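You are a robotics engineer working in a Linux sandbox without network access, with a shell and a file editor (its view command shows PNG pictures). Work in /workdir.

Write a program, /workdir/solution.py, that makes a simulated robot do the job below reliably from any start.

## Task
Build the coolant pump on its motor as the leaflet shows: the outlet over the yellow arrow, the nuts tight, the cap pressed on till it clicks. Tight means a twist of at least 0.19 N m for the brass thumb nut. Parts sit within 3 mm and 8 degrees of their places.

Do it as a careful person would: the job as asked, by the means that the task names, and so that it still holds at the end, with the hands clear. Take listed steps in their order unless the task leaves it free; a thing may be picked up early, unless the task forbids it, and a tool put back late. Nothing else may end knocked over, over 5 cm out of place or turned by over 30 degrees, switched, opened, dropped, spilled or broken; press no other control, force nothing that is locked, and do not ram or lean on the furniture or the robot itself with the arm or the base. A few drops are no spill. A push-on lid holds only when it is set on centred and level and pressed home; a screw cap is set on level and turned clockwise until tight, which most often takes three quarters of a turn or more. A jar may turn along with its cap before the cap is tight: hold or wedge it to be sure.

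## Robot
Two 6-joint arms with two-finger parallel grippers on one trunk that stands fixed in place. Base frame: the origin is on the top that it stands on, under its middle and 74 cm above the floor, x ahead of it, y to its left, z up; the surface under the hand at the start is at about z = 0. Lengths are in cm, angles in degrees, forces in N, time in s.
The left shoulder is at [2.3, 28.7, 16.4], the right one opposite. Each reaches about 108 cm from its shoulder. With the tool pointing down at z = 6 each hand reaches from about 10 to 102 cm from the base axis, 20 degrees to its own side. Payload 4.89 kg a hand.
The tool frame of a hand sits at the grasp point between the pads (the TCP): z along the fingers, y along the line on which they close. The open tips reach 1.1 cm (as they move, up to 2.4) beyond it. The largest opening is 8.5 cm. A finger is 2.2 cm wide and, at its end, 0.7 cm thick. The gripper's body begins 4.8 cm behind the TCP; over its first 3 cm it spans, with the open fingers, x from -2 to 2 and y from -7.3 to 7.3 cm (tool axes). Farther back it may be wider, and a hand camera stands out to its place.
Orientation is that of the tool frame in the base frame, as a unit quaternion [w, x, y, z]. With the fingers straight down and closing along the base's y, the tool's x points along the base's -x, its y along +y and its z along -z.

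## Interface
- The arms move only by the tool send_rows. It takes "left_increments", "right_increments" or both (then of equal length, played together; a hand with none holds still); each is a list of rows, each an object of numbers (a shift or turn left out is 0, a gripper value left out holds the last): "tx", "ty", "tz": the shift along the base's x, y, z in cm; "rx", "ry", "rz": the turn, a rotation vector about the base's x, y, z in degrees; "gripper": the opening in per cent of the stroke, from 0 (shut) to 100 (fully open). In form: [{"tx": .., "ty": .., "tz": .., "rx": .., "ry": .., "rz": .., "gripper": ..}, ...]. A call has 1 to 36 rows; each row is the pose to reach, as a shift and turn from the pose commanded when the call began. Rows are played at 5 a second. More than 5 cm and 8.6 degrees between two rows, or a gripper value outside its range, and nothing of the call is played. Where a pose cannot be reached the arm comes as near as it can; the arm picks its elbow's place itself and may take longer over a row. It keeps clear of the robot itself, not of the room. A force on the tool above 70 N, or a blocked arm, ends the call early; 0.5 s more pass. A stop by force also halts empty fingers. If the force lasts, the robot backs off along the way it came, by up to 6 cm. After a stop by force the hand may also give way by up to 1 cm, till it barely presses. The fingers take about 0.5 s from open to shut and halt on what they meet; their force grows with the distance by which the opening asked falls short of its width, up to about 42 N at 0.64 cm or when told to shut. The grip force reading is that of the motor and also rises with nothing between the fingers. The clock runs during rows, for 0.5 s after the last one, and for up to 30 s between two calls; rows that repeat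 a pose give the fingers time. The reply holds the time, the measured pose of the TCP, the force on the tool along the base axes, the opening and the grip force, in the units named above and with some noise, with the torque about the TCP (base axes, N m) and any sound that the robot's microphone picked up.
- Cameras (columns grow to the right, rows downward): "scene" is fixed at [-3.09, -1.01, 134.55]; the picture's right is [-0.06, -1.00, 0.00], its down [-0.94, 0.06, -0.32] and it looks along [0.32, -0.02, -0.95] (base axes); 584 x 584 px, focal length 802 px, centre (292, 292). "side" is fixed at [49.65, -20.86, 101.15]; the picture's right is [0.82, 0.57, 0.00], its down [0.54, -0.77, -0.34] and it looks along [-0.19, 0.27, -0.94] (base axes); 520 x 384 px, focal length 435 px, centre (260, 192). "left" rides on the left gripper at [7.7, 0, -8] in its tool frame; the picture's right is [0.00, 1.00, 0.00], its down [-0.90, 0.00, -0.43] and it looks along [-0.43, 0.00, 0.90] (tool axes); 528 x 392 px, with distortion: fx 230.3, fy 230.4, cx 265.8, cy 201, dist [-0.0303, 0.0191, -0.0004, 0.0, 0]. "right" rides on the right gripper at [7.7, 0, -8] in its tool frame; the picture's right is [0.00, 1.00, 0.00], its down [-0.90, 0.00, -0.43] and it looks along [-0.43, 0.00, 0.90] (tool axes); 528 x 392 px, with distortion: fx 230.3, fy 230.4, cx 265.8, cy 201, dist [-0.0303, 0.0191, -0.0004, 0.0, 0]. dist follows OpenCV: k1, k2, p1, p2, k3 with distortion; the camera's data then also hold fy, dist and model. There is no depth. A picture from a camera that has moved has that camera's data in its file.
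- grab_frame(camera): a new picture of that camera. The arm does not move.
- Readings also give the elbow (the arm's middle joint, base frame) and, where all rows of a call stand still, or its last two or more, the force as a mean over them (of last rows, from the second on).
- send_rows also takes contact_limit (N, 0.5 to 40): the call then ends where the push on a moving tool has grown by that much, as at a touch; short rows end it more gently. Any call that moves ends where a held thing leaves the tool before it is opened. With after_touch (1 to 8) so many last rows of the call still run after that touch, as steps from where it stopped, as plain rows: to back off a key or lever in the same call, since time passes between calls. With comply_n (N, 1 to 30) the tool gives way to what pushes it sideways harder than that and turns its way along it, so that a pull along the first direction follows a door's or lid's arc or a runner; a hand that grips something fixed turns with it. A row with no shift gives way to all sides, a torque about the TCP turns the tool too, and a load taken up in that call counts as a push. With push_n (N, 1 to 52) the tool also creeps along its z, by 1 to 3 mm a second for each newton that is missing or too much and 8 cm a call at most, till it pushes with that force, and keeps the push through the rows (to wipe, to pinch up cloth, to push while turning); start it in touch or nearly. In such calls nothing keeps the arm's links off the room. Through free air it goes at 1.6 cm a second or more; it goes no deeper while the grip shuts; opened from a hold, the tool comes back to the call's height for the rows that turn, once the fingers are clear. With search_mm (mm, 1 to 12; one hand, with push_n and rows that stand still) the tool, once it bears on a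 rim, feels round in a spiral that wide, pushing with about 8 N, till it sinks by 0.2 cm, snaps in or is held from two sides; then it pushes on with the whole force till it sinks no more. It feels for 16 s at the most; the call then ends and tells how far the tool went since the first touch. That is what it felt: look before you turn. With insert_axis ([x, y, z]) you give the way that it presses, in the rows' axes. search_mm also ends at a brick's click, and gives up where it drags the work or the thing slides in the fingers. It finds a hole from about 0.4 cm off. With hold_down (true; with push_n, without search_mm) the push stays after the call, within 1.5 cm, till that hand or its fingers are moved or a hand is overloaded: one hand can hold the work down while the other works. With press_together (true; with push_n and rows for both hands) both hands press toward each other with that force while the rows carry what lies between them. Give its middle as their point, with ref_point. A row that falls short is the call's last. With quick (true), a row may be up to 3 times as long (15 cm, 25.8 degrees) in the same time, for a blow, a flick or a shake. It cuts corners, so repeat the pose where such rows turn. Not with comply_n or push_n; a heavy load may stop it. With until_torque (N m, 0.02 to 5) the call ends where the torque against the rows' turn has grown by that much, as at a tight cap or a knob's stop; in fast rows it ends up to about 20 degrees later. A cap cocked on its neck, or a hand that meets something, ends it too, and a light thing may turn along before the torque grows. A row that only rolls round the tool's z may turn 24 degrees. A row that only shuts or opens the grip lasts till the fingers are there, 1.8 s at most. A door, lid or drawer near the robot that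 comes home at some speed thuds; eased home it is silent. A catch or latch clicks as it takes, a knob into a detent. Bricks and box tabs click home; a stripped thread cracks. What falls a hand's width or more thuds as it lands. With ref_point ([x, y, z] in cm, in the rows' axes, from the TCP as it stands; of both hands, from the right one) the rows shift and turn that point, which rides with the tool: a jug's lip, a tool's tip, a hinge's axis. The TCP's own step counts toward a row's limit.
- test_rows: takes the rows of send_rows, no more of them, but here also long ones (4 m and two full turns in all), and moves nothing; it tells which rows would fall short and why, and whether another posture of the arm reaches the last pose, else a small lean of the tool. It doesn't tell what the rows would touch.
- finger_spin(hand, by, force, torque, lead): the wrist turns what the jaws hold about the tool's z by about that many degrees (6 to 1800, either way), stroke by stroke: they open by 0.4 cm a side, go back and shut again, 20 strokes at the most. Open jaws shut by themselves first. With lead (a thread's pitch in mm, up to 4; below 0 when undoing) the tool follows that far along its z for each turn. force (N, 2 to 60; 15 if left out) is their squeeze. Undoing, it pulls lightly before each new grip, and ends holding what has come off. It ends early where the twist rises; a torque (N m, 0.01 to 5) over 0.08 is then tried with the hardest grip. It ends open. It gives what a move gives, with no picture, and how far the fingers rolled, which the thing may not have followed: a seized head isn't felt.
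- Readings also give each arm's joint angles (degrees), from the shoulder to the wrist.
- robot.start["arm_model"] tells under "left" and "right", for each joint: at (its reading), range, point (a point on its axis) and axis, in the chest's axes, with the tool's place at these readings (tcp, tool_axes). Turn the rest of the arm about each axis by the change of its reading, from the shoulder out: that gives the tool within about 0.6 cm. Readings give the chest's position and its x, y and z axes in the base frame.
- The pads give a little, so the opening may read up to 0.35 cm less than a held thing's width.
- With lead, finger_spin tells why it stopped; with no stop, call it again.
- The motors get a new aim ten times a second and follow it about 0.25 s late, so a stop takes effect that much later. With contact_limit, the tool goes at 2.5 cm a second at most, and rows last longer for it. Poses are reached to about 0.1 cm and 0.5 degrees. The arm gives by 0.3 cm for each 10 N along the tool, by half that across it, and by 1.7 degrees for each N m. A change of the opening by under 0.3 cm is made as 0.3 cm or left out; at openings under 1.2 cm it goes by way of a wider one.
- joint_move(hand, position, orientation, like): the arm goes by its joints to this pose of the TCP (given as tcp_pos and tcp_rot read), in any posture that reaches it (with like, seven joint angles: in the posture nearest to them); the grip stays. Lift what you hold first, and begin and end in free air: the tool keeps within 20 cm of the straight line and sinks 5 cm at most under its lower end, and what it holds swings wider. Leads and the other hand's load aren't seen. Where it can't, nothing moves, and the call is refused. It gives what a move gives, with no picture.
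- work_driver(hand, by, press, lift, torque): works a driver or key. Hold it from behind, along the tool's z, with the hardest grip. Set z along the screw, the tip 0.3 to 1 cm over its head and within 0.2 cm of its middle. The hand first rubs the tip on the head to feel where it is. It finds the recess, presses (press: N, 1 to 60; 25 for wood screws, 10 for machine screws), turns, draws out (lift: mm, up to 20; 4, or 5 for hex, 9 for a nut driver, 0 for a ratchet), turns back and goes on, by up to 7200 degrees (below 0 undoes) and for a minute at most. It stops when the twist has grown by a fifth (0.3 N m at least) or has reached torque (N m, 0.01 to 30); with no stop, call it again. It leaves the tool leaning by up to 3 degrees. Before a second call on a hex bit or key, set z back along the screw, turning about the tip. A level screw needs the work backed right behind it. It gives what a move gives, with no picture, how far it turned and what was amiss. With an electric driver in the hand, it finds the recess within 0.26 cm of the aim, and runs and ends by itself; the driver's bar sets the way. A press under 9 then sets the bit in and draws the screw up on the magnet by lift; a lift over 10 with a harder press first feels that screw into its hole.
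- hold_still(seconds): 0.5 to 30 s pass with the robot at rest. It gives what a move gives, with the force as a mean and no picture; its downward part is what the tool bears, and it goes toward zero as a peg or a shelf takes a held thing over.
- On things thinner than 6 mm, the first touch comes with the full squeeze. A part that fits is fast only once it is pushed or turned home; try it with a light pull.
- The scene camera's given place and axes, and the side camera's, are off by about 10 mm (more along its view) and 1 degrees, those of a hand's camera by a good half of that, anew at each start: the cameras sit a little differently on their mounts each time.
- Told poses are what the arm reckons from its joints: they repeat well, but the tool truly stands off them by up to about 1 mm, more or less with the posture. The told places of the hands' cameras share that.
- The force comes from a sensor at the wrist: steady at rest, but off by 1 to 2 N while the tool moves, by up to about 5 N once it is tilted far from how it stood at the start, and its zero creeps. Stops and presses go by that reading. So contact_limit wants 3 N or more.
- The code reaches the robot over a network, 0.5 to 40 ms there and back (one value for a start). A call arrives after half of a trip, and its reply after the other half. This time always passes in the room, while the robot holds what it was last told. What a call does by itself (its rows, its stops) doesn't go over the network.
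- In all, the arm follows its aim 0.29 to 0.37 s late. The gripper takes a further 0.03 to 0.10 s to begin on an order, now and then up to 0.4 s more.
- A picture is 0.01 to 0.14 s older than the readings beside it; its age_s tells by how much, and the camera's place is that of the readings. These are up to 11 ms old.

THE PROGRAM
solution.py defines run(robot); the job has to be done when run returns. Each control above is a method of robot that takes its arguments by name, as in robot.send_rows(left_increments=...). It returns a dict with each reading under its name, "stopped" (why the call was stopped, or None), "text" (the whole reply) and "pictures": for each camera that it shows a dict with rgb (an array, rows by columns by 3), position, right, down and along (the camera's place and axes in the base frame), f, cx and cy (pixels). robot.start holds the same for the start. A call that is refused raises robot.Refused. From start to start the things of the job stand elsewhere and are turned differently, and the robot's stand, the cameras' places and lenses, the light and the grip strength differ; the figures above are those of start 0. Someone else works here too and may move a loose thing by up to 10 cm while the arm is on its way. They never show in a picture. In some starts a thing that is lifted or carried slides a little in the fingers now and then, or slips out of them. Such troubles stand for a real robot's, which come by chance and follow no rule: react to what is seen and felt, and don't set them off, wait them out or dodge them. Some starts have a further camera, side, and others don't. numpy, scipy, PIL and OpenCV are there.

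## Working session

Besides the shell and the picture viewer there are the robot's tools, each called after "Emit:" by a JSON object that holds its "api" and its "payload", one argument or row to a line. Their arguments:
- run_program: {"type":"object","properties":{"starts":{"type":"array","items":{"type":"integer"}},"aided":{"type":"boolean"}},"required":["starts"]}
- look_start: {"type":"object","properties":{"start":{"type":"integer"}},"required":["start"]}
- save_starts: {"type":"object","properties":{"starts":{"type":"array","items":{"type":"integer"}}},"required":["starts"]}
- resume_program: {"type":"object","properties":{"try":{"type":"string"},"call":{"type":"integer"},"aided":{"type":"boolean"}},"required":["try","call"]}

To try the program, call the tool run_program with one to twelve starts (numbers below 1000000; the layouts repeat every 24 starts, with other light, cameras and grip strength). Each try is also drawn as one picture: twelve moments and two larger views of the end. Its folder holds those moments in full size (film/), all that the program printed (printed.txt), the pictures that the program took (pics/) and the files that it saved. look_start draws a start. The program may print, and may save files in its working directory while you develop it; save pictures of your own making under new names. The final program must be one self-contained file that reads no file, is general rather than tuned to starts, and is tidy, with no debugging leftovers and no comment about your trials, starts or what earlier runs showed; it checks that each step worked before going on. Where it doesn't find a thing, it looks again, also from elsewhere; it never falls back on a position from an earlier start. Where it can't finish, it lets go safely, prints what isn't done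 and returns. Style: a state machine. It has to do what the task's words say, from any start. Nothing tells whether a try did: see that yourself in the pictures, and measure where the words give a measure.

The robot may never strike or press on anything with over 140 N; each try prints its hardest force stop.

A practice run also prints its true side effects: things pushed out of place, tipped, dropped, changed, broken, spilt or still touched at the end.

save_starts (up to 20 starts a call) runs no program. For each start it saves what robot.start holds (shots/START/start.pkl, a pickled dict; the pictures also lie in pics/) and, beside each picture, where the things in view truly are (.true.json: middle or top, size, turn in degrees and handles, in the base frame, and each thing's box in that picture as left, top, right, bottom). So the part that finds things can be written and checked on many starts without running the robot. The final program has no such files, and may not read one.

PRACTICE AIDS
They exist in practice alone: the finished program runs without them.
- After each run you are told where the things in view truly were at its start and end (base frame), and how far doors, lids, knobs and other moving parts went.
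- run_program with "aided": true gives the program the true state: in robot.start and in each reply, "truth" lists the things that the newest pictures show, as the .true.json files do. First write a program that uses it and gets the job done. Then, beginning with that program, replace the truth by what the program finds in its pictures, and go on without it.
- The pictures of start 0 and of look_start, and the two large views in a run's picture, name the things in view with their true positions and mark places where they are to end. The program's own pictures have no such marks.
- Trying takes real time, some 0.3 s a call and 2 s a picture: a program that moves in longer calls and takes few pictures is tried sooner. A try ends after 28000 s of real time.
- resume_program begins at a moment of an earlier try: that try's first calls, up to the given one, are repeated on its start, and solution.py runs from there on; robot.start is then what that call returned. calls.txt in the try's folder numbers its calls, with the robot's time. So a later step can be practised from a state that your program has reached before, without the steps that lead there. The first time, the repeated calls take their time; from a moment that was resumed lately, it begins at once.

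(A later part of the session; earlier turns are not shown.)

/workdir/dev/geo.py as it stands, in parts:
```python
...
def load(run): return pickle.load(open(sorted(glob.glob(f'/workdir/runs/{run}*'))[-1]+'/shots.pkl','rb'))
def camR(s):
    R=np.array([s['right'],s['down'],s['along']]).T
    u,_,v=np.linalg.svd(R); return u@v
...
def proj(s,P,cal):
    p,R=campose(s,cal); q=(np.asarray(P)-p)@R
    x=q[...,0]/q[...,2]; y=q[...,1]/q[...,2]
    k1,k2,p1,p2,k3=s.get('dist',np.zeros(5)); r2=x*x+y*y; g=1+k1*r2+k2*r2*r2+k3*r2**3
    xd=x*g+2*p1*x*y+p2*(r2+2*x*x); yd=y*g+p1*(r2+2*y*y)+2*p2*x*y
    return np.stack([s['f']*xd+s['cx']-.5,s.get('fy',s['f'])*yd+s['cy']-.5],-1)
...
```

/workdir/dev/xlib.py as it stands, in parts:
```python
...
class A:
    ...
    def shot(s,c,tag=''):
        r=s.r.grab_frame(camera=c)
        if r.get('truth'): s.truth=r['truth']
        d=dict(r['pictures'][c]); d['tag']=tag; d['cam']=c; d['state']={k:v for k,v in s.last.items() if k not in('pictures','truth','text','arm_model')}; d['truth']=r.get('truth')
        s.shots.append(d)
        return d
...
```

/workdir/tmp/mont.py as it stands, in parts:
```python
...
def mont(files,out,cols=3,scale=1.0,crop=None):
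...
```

View /workdir/tmp/o.png

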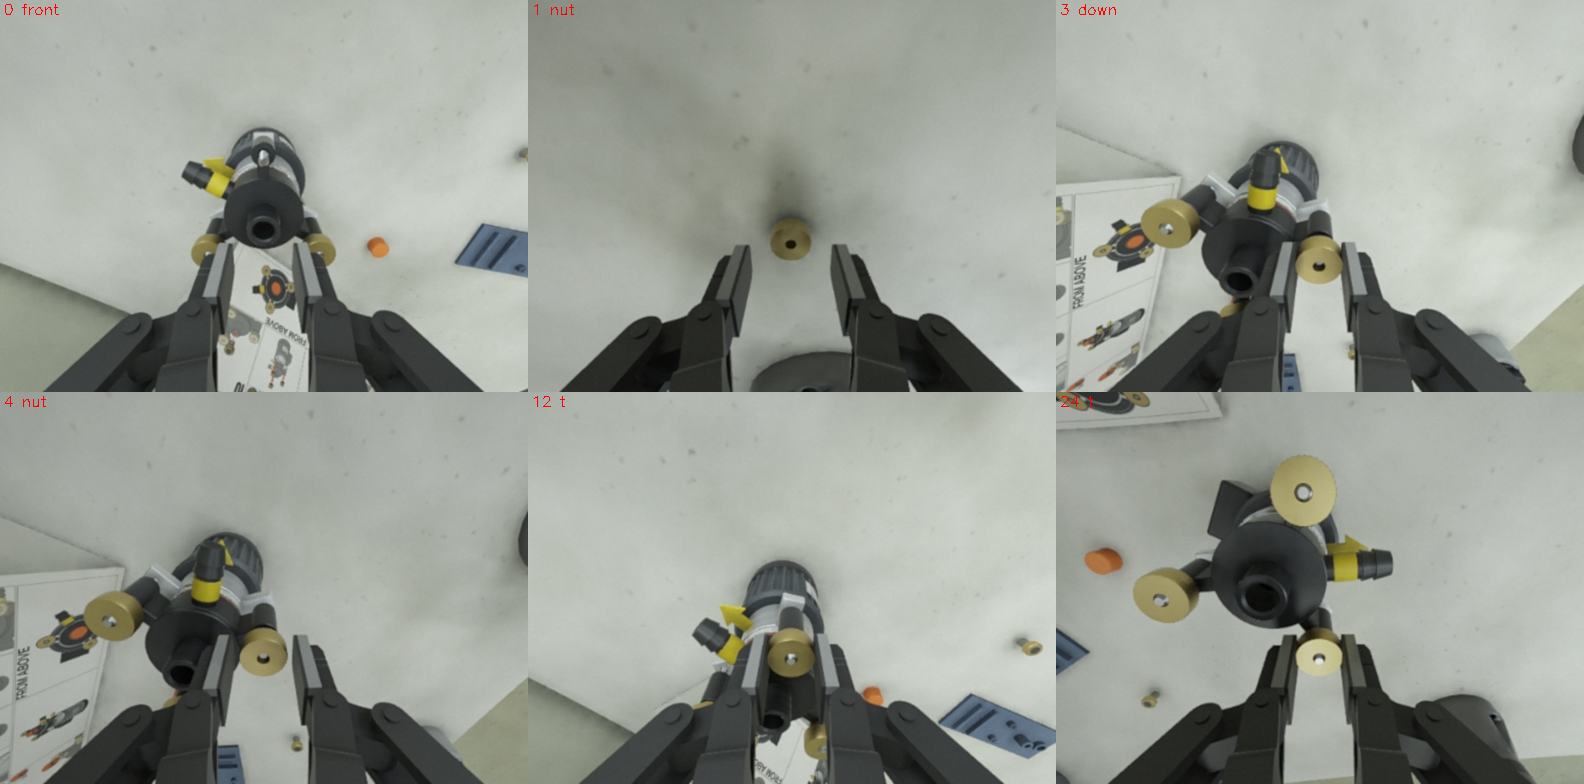

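```bash
cd /workdir; cat runs/020_start0/printed.txt | tail -42 | cut -c1-330; cat shots/0/pics/000_scene.true.json | head -c 1500
```

```text
  j7 102.2 real 7.9 []
    [('mp motor', [44.3, -22.5, 8.9], -116.0, 0, [0.0, 17.8]), ('t casing', [44.2, -23.9, 15.8], -116.0, 0, [13.5, 18.1]), ('humb nut', [43.2, -18.3, 16.9], 170.0, 0, [16.1, 17.6]), ('humb nut', [47.6, -24.8, 16.9], -93.0, 0, [16.1, 17.6]), ('humb nut', [39.8, -25.3, 16.9], -41.0, 0, [16.1, 17.6])]
rows left t 367.1 stop None [39.81, -25.37, 19.14] want None F [-2.4, 0.7, 0.2] T [-0.02, 0.04, 0.03] w 2.48 42.0
  j7 82.1 real 7.9 []
    [('mp motor', [44.3, -22.5, 8.9], -116.0, 0, [0.0, 17.8]), ('t casing', [44.2, -23.9, 15.8], -116.0, 0, [13.5, 18.1]), ('humb nut', [43.2, -18.3, 16.9], 170.0, 0, [16.1, 17.6]), ('humb nut', [47.6, -24.8, 16.9], -93.0, 0, [16.1, 17.6]), ('humb nut', [39.8, -25.3, 16.9], -61.0, 0, [16.1, 17.6])]
rows left t 368.4 stop None [39.81, -25.36, 19.14] want None F [-2.8, 1.6, 0.7] T [-0.1, 0.07, 0.02] w 2.48 41.7
  j7 62.0 real 9.8 []
    [('mp motor', [44.3, -22.5, 8.9], -116.0, 0, [0.0, 17.8]), ('t casing', [44.2, -23.9, 15.8], -116.0, 0, [13.5, 18.1]), ('humb nut', [43.2, -18.3, 16.9], 170.0, 0, [16.1, 17.6]), ('humb nut', [47.6, -24.8, 16.9], -93.0, 0, [16.1, 17.6]), ('humb nut', [39.8, -25.3, 16.9], -81.0, 0, [16.1, 17.6])]
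rows left t 369.7 stop None [39.81, -25.35, 19.13] want None F [-0.1, 0.8, 0.0] T [-0.01, 0.11, 0.0] w 2.48 41.4
  j7 42.3 real 8.5 []
    [('mp motor', [44.3, -22.5, 8.9], -116.0, 0, [0.0, 17.8]), ('t casing', [44.2, -23.9, 15.8], -116.0, 0, [13.5, 18.1]), ('humb nut', [43.2, -18.3, 16.9], 170.0, 0, [16.1, 17.6]), ('humb nut', [47.6, -24.8, 16.9], -93.0, 0, [16.1, 17.6]), ('humb nut', [39.8, -25.4, 16.9], -101.0, 0, [16.1, 17.6])]
rows left t 370.9 stop None [39.82, -25.35, 19.12] want None F [0.7, -0.1, 0.2] T [0.03, 0.1, 0.02] w 2.48 42.0
  j7 22.3 real 8.7 []
    [('mp motor', [44.3, -22.5, 8.9], -116.0, 0, [0.0, 17.8]), ('t casing', [44.2, -23.9, 15.8], -116.0, 0, [13.5, 18.1]), ('humb nut', [43.2, -18.3, 16.9], 170.0, 0, [16.1, 17.6]), ('humb nut', [47.6, -24.8, 16.9], -93.0, 0, [16.1, 17.6]), ('humb nut', [39.8, -25.3, 16.9], -121.0, 0, [16.1, 17.6])]
rows left t 373.1 stop None [39.82, -25.35, 19.12] want None F [0.6, 0.6, -0.1] T [-0.05, 0.07, 0.0] w 2.48 41.7
  j7 2.3 real 14.5 []
    [('mp motor', [44.3, -22.5, 8.9], -116.0, 0, [0.0, 17.8]), ('t casing', [44.2, -23.9, 15.8], -115.0, 0, [13.5, 18.1]), ('humb nut', [43.2, -18.3, 16.9], 170.0, 0, [16.1, 17.6]), ('humb nut', [47.6, -24.8, 16.9], -93.0, 0, [16.1, 17.6]), ('humb nut', [39.8, -25.3, 16.8], -141.0, 0, [16.1, 17.6])]
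rows left t 374.4 stop None [39.83, -25.34, 19.11] want None F [0.6, 0.3, -3.1] T [-0.01, 0.06, 0.01] w 2.48 41.7
  j7 -17.8 real 10.7 []
    [('mp motor', [44.3, -22.5, 8.9], -116.0, 0, [0.0, 17.8]), ('t casing', [44.2, -23.9, 15.8], -116.0, 0, [13.5, 18.2]), ('humb nut', [43.2, -18.3, 16.9], 170.0, 0, [16.1, 17.6]), ('humb nut', [47.6, -24.8, 16.9], -93.0, 0, [16.1, 17.6]), ('humb nut', [39.8, -25.3, 16.8], -161.0, 0, [16.1, 17.6])]
rows left t 375.6 stop None [39.83, -25.34, 19.11] want None F [0.6, 0.6, -3.0] T [-0.07, 0.07, 0.02] w 2.48 41.7
  j7 -37.6 real 10.7 []
    [('mp motor', [44.3, -22.5, 8.9], -116.0, 0, [0.0, 17.8]), ('t casing', [44.2, -23.9, 15.8], -116.0, 0, [13.5, 18.2]), ('humb nut', [43.2, -18.3, 16.9], 170.0, 0, [16.1, 17.6]), ('humb nut', [47.6, -24.8, 16.9], -93.0, 0, [16.1, 17.6]), ('humb nut', [39.8, -25.3, 16.8], 179.0, 0, [16.1, 17.6])]
rows left t 376.9 stop None [39.86, -25.35, 19.07] want None F [0.2, 0.5, -3.2] T [-0.07, 0.04, 0.06] w 2.48 41.8
  j7 -57.7 real 9.9 []
    [('mp motor', [44.3, -22.5, 8.9], -116.0, 0, [0.0, 17.8]), ('t casing', [44.2, -23.9, 15.8], -116.0, 1, [13.5, 18.2]), ('humb nut', [43.2, -18.3, 16.9], 170.0, 0, [16.1, 17.6]), ('humb nut', [47.6, -24.8, 16.9], -93.0, 0, [16.1, 17.6]), ('humb nut', [39.8, -25.3, 16.8], 159.0, 0, [16.1, 17.6])]
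rows left t 378.1 stop None [39.86, -25.35, 19.07] want None F [0.0, 0.5, -3.0] T [-0.07, 0.08, 0.05] w 2.48 42.2
  j7 -77.9 real 11.2 []
    [('mp motor', [44.3, -22.5, 8.9], -116.0, 0, [0.0, 17.8]), ('t casing', [44.2, -23.9, 15.8], -116.0, 1, [13.5, 18.2]), ('humb nut', [43.2, -18.3, 16.9], 170.0, 0, [16.1, 17.6]), ('humb nut', [47.6, -24.8, 16.9], -93.0, 0, [16.1, 17.6]), ('humb nut', [39.8, -25.3, 16.8], 139.0, 0, [16.1, 17.6])]
rows left t 379.4 stop None [39.84, -25.33, 19.17] want None F [0.3, 0.4, -1.3] T [-0.04, 0.05, 0.08] w 2.41 41.8
  j7 -97.7 real 11.1 []
    [('mp motor', [44.3, -22.5, 8.9], -116.0, 0, [0.0, 17.8]), ('t casing', [44.2, -23.9, 15.8], -116.0, 1, [13.5, 18.2]), ('humb nut', [43.2, -18.3, 16.9], 171.0, 0, [16.1, 17.6]), ('humb nut', [47.6, -24.8, 16.9], -93.0, 0, [16.1, 17.6]), ('humb nut', [39.8, -25.3, 16.8], 135.0, 0, [16.1, 17.6])]
rows left t 380.7 stop None [39.84, -25.33, 19.17] want None F [0.1, 0.1, -0.3] T [0.04, 0.03, 0.04] w 2.41 42.3
  j7 -117.5 real 12.6 []
    [('mp motor', [44.3, -22.5, 8.9], -116.0, 0, [0.0, 17.8]), ('t casing', [44.2, -23.9, 15.8], -116.0, 1, [13.5, 18.2]), ('humb nut', [43.2, -18.3, 16.9], 174.0, 0, [16.1, 17.6]), ('humb nut', [47.6, -24.8, 16.9], -93.0, 0, [16.1, 17.6]), ('humb nut', [39.8, -25.3, 16.8], 119.0, 0, [16.1, 17.6])]
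rows left t 381.9 stop None [39.98, -25.19, 19.2] want None F [2.4, 4.9, -0.1] T [0.41, -0.13, 0.19] w 2.41 41.9
  j7 -137.7 real 10.8 []
    [('mp motor', [44.9, -23.0, 9.0], -127.0, 1, [-0.1, 18.1]), ('t casing', [44.6, -24.6, 15.9], -127.0, 2, [13.4, 18.4]), ('humb nut', [44.7, -19.0, 17.1], 168.0, 1, [16.3, 17.9]), ('humb nut', [47.7, -26.1, 16.9], -105.0, 1, [16.2, 17.7]), ('humb nut', [40.0, -25.2, 16.9], 100.0, 2, [16.1, 17.7])]
grip left t 384.8 stop None [40.06, -25.11, 19.1] want None F [0.1, 0.0, 0.3] T [0.0, 0.04, 0.0] w 3.2 0.2
left joints allow a turn about the tool's z of: [30.0, -310.0]
    [('mp motor', [44.9, -22.8, 8.9], -126.0, 0, [0.0, 17.8]), ('t casing', [44.6, -24.2, 15.8], -126.0, 1, [13.5, 18.2]), ('humb nut', [44.6, -18.6, 16.9], 172.0, 0, [16.1, 17.6]), ('humb nut', [47.8, -25.7, 16.9], -102.0, 0, [16.1, 17.6]), ('humb nut', [40.0, -24.9, 16.8], 101.0, 0, [16.1, 17.6])]
go left t 385.7 stop None [39.87, -25.27, 23.06] want [39.85, -25.31, 23.0] F [0.4, 0.0, 0.2] T [0.0, 0.08, -0.01] w 3.2 0.1
{"time_s": 0.0, "things": [{"name": "pump motor", "centre": [44.3, -22.5, 8.9], "size": [11.6, 9.6, 17.8], "yaw": -116.0, "tilt": 0, "foot_top_z": [0.0, 17.8], "box": [367, 210, 448, 297]}, {"name": "white rear casing", "centre": [36.2, -8.8, 2.1], "size": [5.8, 5.8, 4.1], "yaw": -138.0, "tilt": 0, "foot_top_z": [0.0, 4.1], "box": [312, 298, 346, 331]}, {"name": "ceramic spindle", "centre": [30.8, 26.5, 3.4], "size": [0.8, 0.8, 5.6], "yaw": -68.0, "tilt": 0, "foot_top_z": [0.6, 6.2], "box": [115, 353, 125, 364]}, {"name": "carbon thrust ring", "centre": [30.6, 21.6, 1.7], "size": [1.8, 1.8, 0.5], "yaw": -68.0, "tilt": 0, "foot_top_z": [1.4, 1.9], "box": [146, 355, 157, 366]}, {"name": "carbon thrust ring", "centre": [34.5, 23.2, 1.7], "size": [1.8, 1.8, 0.5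], "yaw": -68.0, "tilt": 0, "foot_top_z": [1.4, 1.9], "box": [137, 334, 148, 345]}, {"name": "green impeller", "centre": [27.5, -1.5, 1.5], "size": [4.2, 4.2, 3.0], "yaw": 87.0, "tilt": 0, "foot_top_z": [0.0, 3.0], "box": [277, 356, 302, 381]}, {"name": "red casing seal", "centre": [34.9, 16.3, 1.6], "size": [5.7, 5.7, 0.4], "yaw": -68.0, "tilt": 0, "foot_top_z": [1.4, 1.8], "box": [166, 318, 199, 350]}, {"name": "black front casing", "centre": [20.2, -16.2, 2.3], "size": [10.6, 8.4, 4.6], "yaw": -163.0, "tilt": 0, "foot_top_z": [0.0, 4.6], "box": [346, 383, 406, 438]}, {"name": "brass inlet strainer", "centre": [23.0, 5.8, 1.1], "size": [2.2, 2.2, 2.1], "yaw": -51.0, "tilt": 0, "foot_top_z": [0.0, 2.1], "box": [241, 392, 2
```

```bash
cd /workdir; cat > tmp/a.py <<'E'
import json,glob,pickle,collections,numpy as np,cv2,sys
sys.path.insert(0,'tmp')
from mont import mont
sz=collections.defaultdict(collections.Counter)
ims=[]
for s in range(24):
    T={}
    for f in glob.glob(f'shots/{s}/pics/*.true.json'):
        for t in json.load(open(f))['things']:
            T[(t['name'],tuple(t['centre']))]=t
    for t in T.values(): sz[t['name']][(tuple(t['size']),t['tilt'])]+=1
    im=cv2.imread(f'shots/{s}/pics/000_scene.png'); im=cv2.resize(im,(320,int(320*im.shape[0]/im.shape[1])),interpolation=cv2.INTER_AREA); cv2.putText(im,str(s),(3,16),0,.6,(0,0,255),2); ims.append(im)
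    print(s,len(T),end='; ')
print()
for k,v in sz.items(): print(k,dict(v))
mont(ims,'tmp/o.png',6)
st=pickle.load(open('shots/3/start.pkl','rb')); print(st.keys()); print(st['arm_model']['left'])
E
python3 tmp/a.py; cat tmp/mont.py
```

```text
0 15; 1 15; 2 15; 3 15; 4 14; 5 15; 6 14; 7 14; 8 14; 9 14; 10 15; 11 15; 12 15; 13 15; 14 15; 15 15; 16 15; 17 14; 18 14; 19 15; 20 15; 21 15; 22 15; 23 14; 
pump motor {((11.6, 9.6, 17.8), 0): 24}
white rear casing {((5.8, 5.8, 4.1), 0): 24}
ceramic spindle {((0.8, 0.8, 5.6), 0): 24}
carbon thrust ring {((1.8, 1.8, 0.5), 0): 48}
green impeller {((4.2, 4.2, 3.0), 0): 24}
red casing seal {((5.7, 5.7, 0.4), 0): 24}
black front casing {((10.6, 8.4, 4.6), 0): 24}
brass inlet strainer {((2.2, 2.2, 2.1), 0): 24}
brass thumb nut {((2.5, 2.4, 1.5), 0): 72}
orange inlet cap {((2.8, 2.8, 1.8), 0): 24}
pump leaflet {((42.0, 19.3, 26.5), 0): 24}
pump parts board {((22.0, 8.0, 2.2), 0): 16}
dict_keys(['stopped', 'text', 'time_s', 'left_tcp_pos', 'left_tcp_rot', 'left_ft_force', 'left_ft_torque', 'left_gripper_width', 'left_grasp_force', 'left_joint angles', 'left_elbow', 'right_tcp_pos', 'right_tcp_rot', 'right_ft_force', 'right_ft_torque', 'right_gripper_width', 'right_grasp_force', 'right_joint angles', 'right_elbow', 'chest position', 'chest axes', 'pictures', 'arm_model'])
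{'at': [-25.94, -19.46, 0.0, 106.05, 86.56, 90.03, -25.9], 'range': [[-170.0, 170.0], [-95.0, 112.0], [0.0, 0.0], [2.0, 164.0], [-66.0, 273.0], [-170.0, 170.0], [-175.0, 175.0]], 'point': [[6.0, 42.0, 0.0], [12.04, 29.59, 0.0], [12.04, 29.59, 0.0], [-6.43, 35.18, 40.08], [28.76, 52.29, 42.41], [34.32, 40.87, 42.41], [43.3, 45.25, 32.41]], 'axis': [[0.0, 0.0, -1.0], [-0.4374, 0.8993, 0.0], [0.0, 0.0, 0.0], [-0.4374, 0.8993, 0.0], [0.4374, -0.8993, 0.0], [0.8993, 0.4374, -0.0004], [0.0006, -0.0004, 1.0]], 'slides': [False, False, False, False, False, False, False], 'tcp': [43.29, 45.25, 18.2], 'tool_axes': [[-1.0, -0.0006, 0.0006], [-0.0006, 1.0, 0.0004], [-0.0006, 0.0004, -1.0]]}
import sys, cv2, numpy as np
def mont(files,out,cols=3,scale=1.0,crop=None):
    ims=[]
    for f in files:
        im=cv2.imread(f) if isinstance(f,str) else f
        if crop: im=im[crop[1]:crop[3],crop[0]:crop[2]]
        im=cv2.resize(im,None,fx=scale,fy=scale,interpolation=cv2.INTER_CUBIC)
        if isinstance(f,str): cv2.putText(im,f.split('/')[-1],(3,12),0,0.45,(0,0,255),1)
        ims.append(im)
    h=max(i.shape[0] for i in ims); w=max(i.shape[1] for i in ims)
    ims=[cv2.copyMakeBorder(i,0,h-i.shape[0],0,w-i.shape[1],0) for i in ims]
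    while len(ims)%cols: ims.append(np.zeros_like(ims[0]))
    cv2.imwrite(out,np.vstack([np.hstack(ims[i:i+cols]) for i in range(0,len(ims),cols)]))
if __name__=='__main__':
    mont(sys.argv[4:],sys.argv[1],int(sys.argv[2]),float(sys.argv[3]))
```

View /workdir/tmp/o.png

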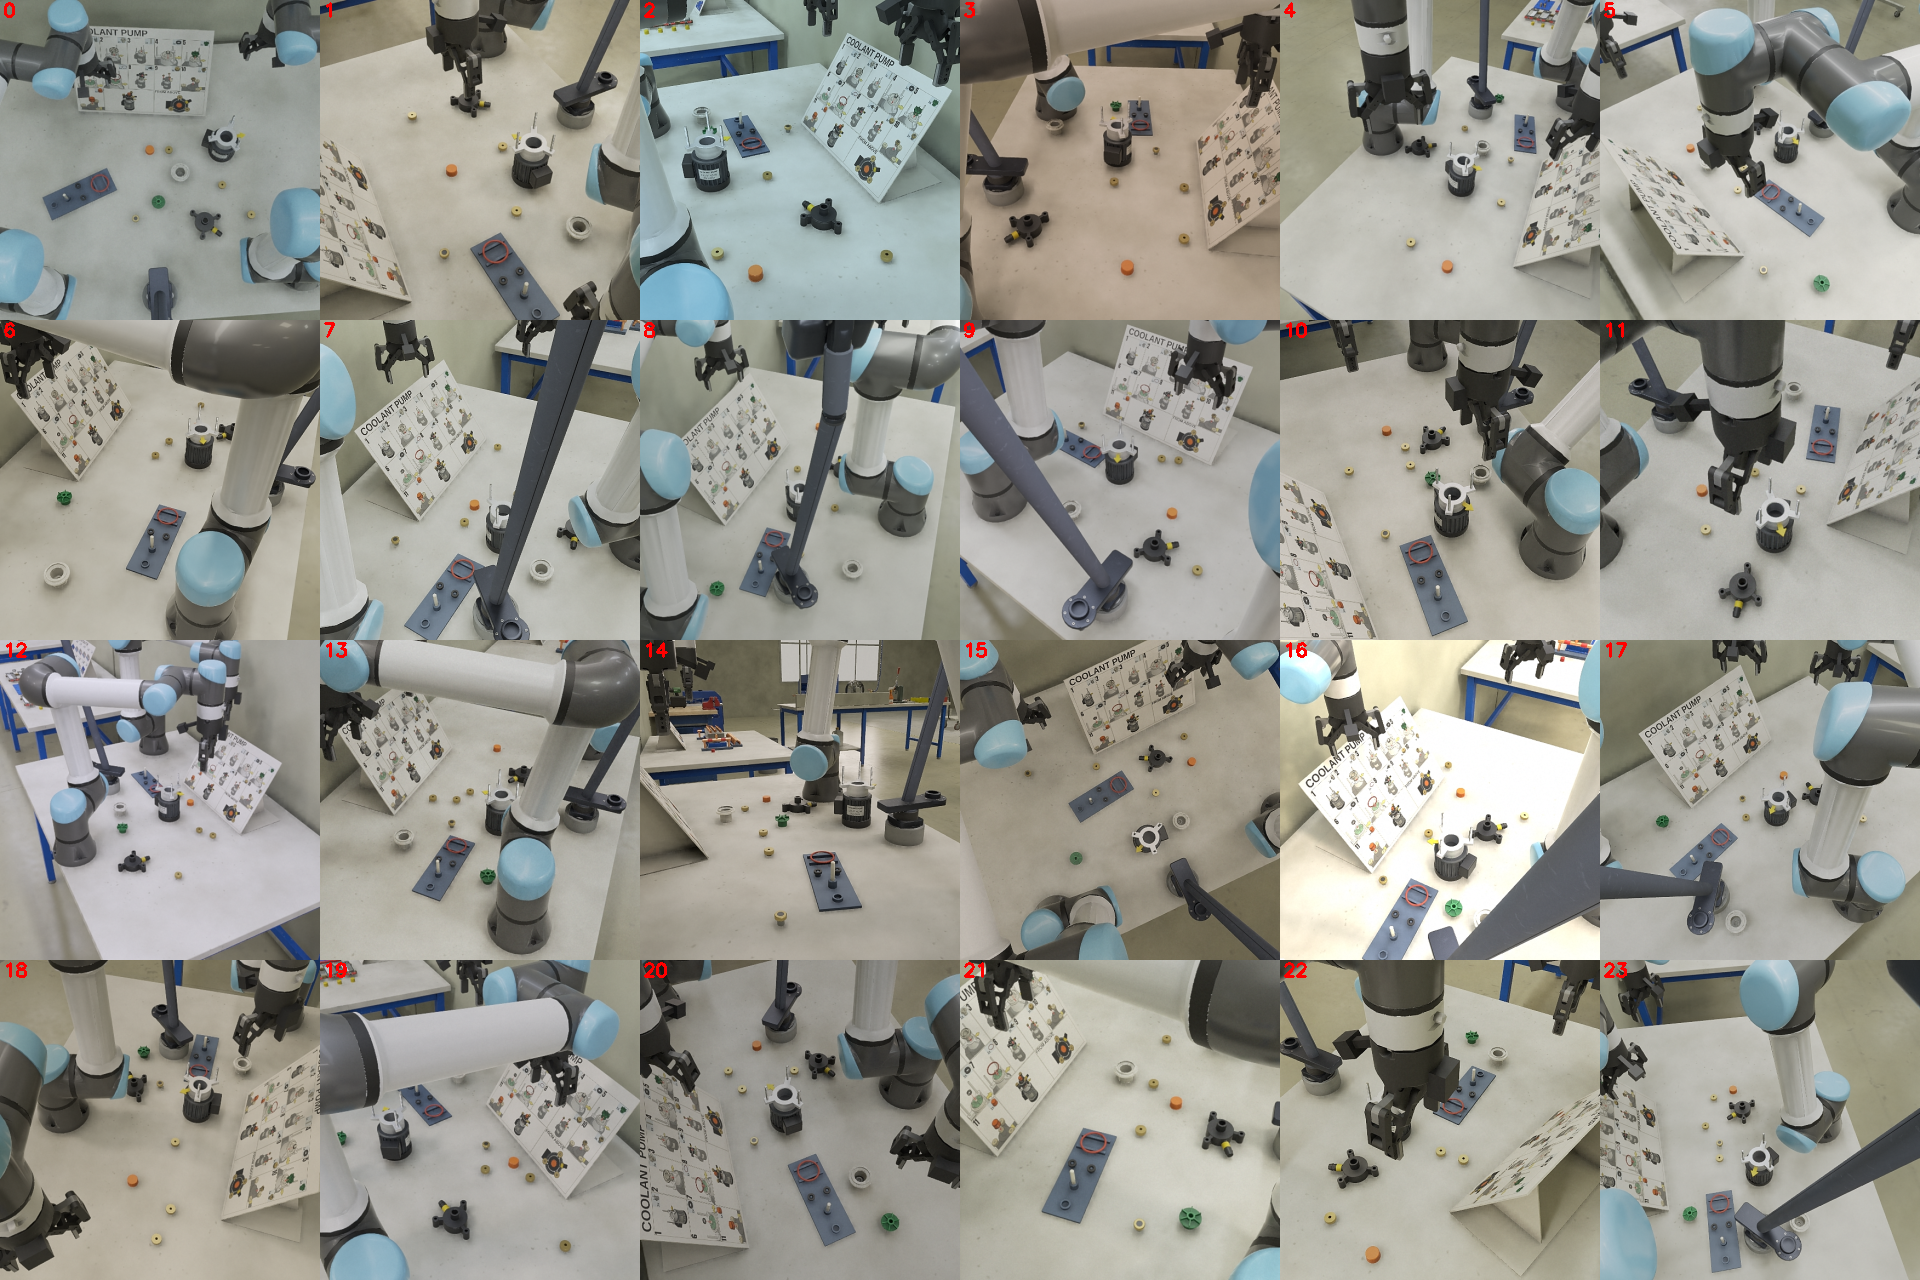

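```bash
cd /workdir; cat > tmp/a.py <<'E'
import json,glob,pickle,numpy as np,cv2,sys
sys.path.insert(0,'tmp'); sys.path.insert(0,'dev')
from mont import mont
from geo import *
ims=[]
for s in range(24):
    st=pickle.load(open(f'shots/{s}/start.pkl','rb'))
    for c in ('scene','side'):
        if c not in st['pictures']: continue
        v=st['pictures'][c]; u=proj(v,np.array([0,0,8.]),np.zeros(6)); H,W=v['rgb'].shape[:2]
        d=(np.array([0,0,8.])-v['position'])@camR(v)[:,2]
        if d<0 or not(30<u[0]<W-30 and 30<u[1]<H-30): continue
        k=v['f']/d; z=9/k
        M=np.array([[z,0,190-z*u[0]],[0,z,260-z*u[1]]]); im=cv2.warpAffine(np.ascontiguousarray(v['rgb'][:,:,::-1]),M,(380,400),flags=cv2.INTER_CUBIC)
        im=(255*(im/255.)**.7).astype(np.uint8)
        def line(P,col): cv2.polylines(im,[np.round(np.c_[proj(v,np.array(P,float),np.zeros(6)),np.ones(len(P))]@M.T).astype(np.int32)],False,col,1,cv2.LINE_AA)
        a=np.linspace(0,6.29,40)
        for r,zz in((4.5,0),(4.5,4)): line(np.c_[r*np.cos(a),r*np.sin(a),zz+0*a],(0,0,255))
        line([(0,0,0),(0,0,40)],(0,255,0)); line([(-8,0,10),(5,0,10)],(255,0,0))
        cv2.putText(im,f"{s} {c} {np.round(v['position']).astype(int)}",(3,16),0,.5,(0,0,255),1); ims.append(im)
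print(len(ims)); mont(ims[:20],'tmp/o.png',5)
E
python3 tmp/a.py
```

```text
40
```

View /workdir/tmp/o.png

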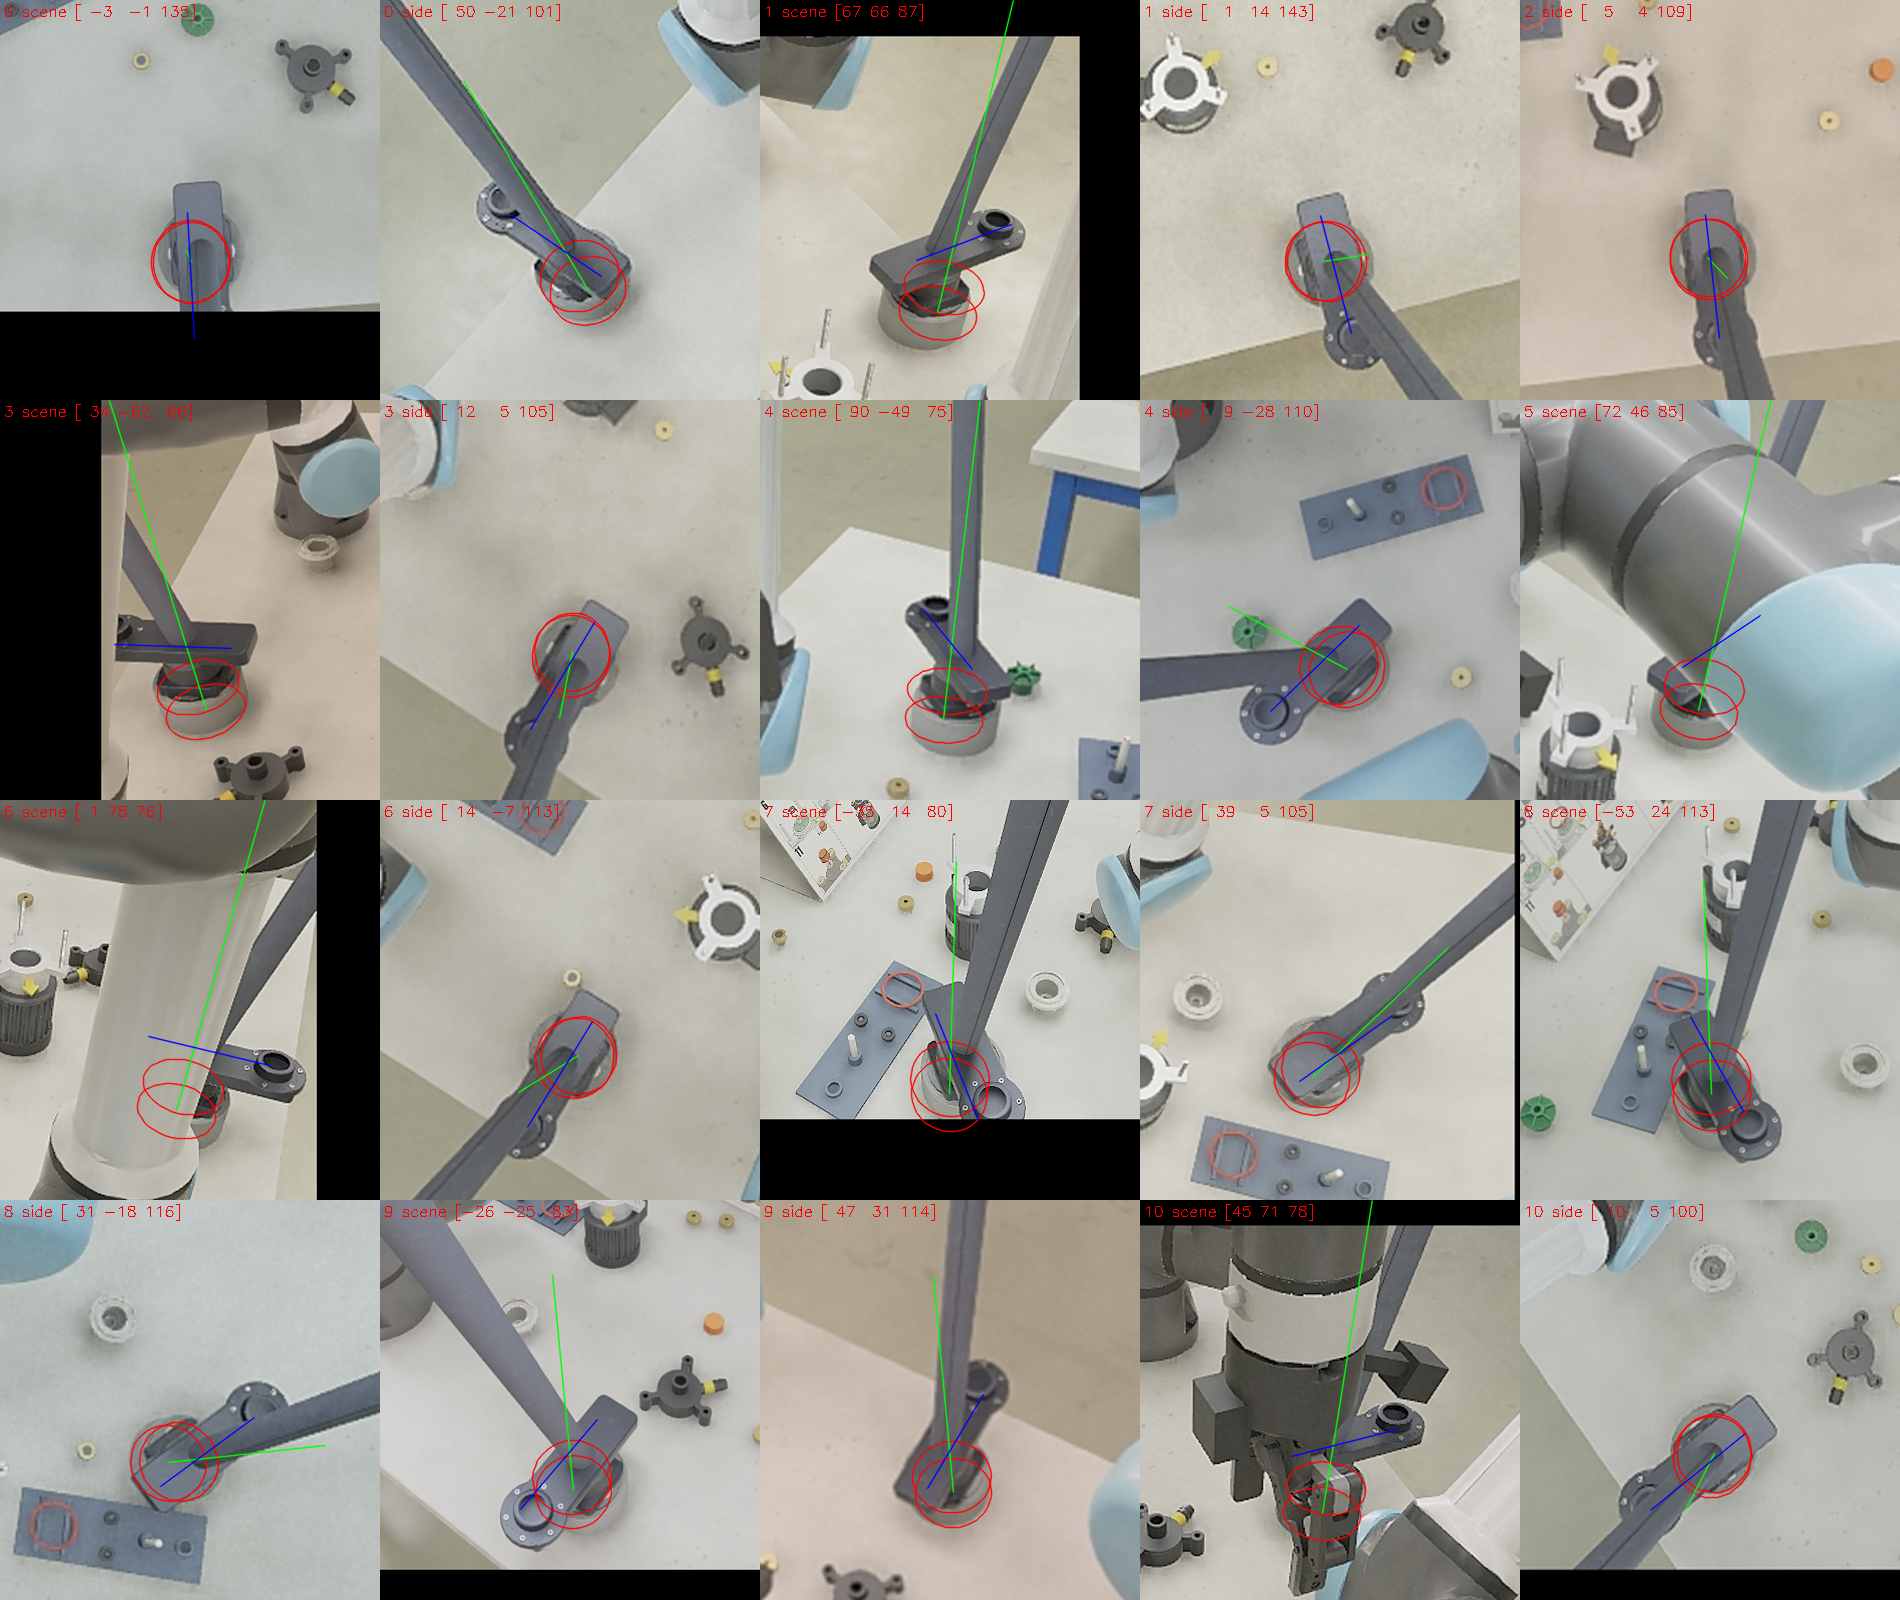

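```bash
cd /workdir; cat > tmp/a.py <<'E'
import json,glob,pickle,numpy as np,cv2,sys
sys.path.insert(0,'tmp'); sys.path.insert(0,'dev')
from mont import mont
from geo import *
ims=[]
def box(lo,hi):
    P=np.array([[x,y,z] for x in(lo[0],hi[0]) for y in(lo[1],hi[1]) for z in(lo[2],hi[2])],float)
    return [P[[i,j]] for i in range(8) for j in range(i) if bin(i^j).count('1')==1]
L=[]
for s in range(24):
    st=pickle.load(open(f'shots/{s}/start.pkl','rb'))
    for c in ('scene','side'):
      for h in('left','right'):
        if c not in st['pictures']: continue
        q=st[h+'_tcp_rot']; R=Rot.from_quat([*q[1:],q[0]]).as_matrix(); p=np.array(st[h+'_tcp_pos'])
        C=p-10*R[:,2]
        v=st['pictures'][c]; u=proj(v,C,np.zeros(6)); H,W=v['rgb'].shape[:2]
        d=(C-v['position'])@camR(v)[:,2]
        if d<0 or not(70<u[0]<W-70 and 70<u[1]<H-70): continue
        k=v['f']/d; z=14/k
        M=np.array([[z,0,230-z*u[0]],[0,z,250-z*u[1]]]); im=cv2.warpAffine(np.ascontiguousarray(v['rgb'][:,:,::-1]),M,(460,460),flags=cv2.INTER_CUBIC)
        im=(255*(im/255.)**.55).astype(np.uint8)
        def line(P,col): cv2.polylines(im,[np.round(np.c_[proj(v,p+np.array(P,float)@R.T,np.zeros(6)),np.ones(len(P))]@M.T).astype(np.int32)],False,col,1,cv2.LINE_AA)
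        a=np.linspace(0,6.29,40)
        for r,zz in((3.75,-9),(3.75,-14.2),(4,-20)): line(np.c_[r*np.cos(a),r*np.sin(a),zz+0*a],(0,0,255))
        line([(0,0,0),(0,0,-24.2)],(0,255,0)); line([(0,0,-8),(7.7,0,-8)],(255,0,0)); line([(0,-4.25,1.1),(0,4.25,1.1)],(0,255,0))
        e=(v['position']-C)@R; el=np.degrees(np.arcsin(-e[2]/np.linalg.norm(e)))
        cv2.putText(im,f"{s} {c} {h} el{el:.0f} az{np.degrees(np.arctan2(e[1],e[0])):.0f}",(3,16),0,.5,(0,0,255),1); L.append((el-k,im))
L.sort(key=lambda t:t[0]); print(len(L)); mont([i for _,i in L[:12]],'tmp/o.png',4)
E
python3 tmp/a.py
```

```text
22
```

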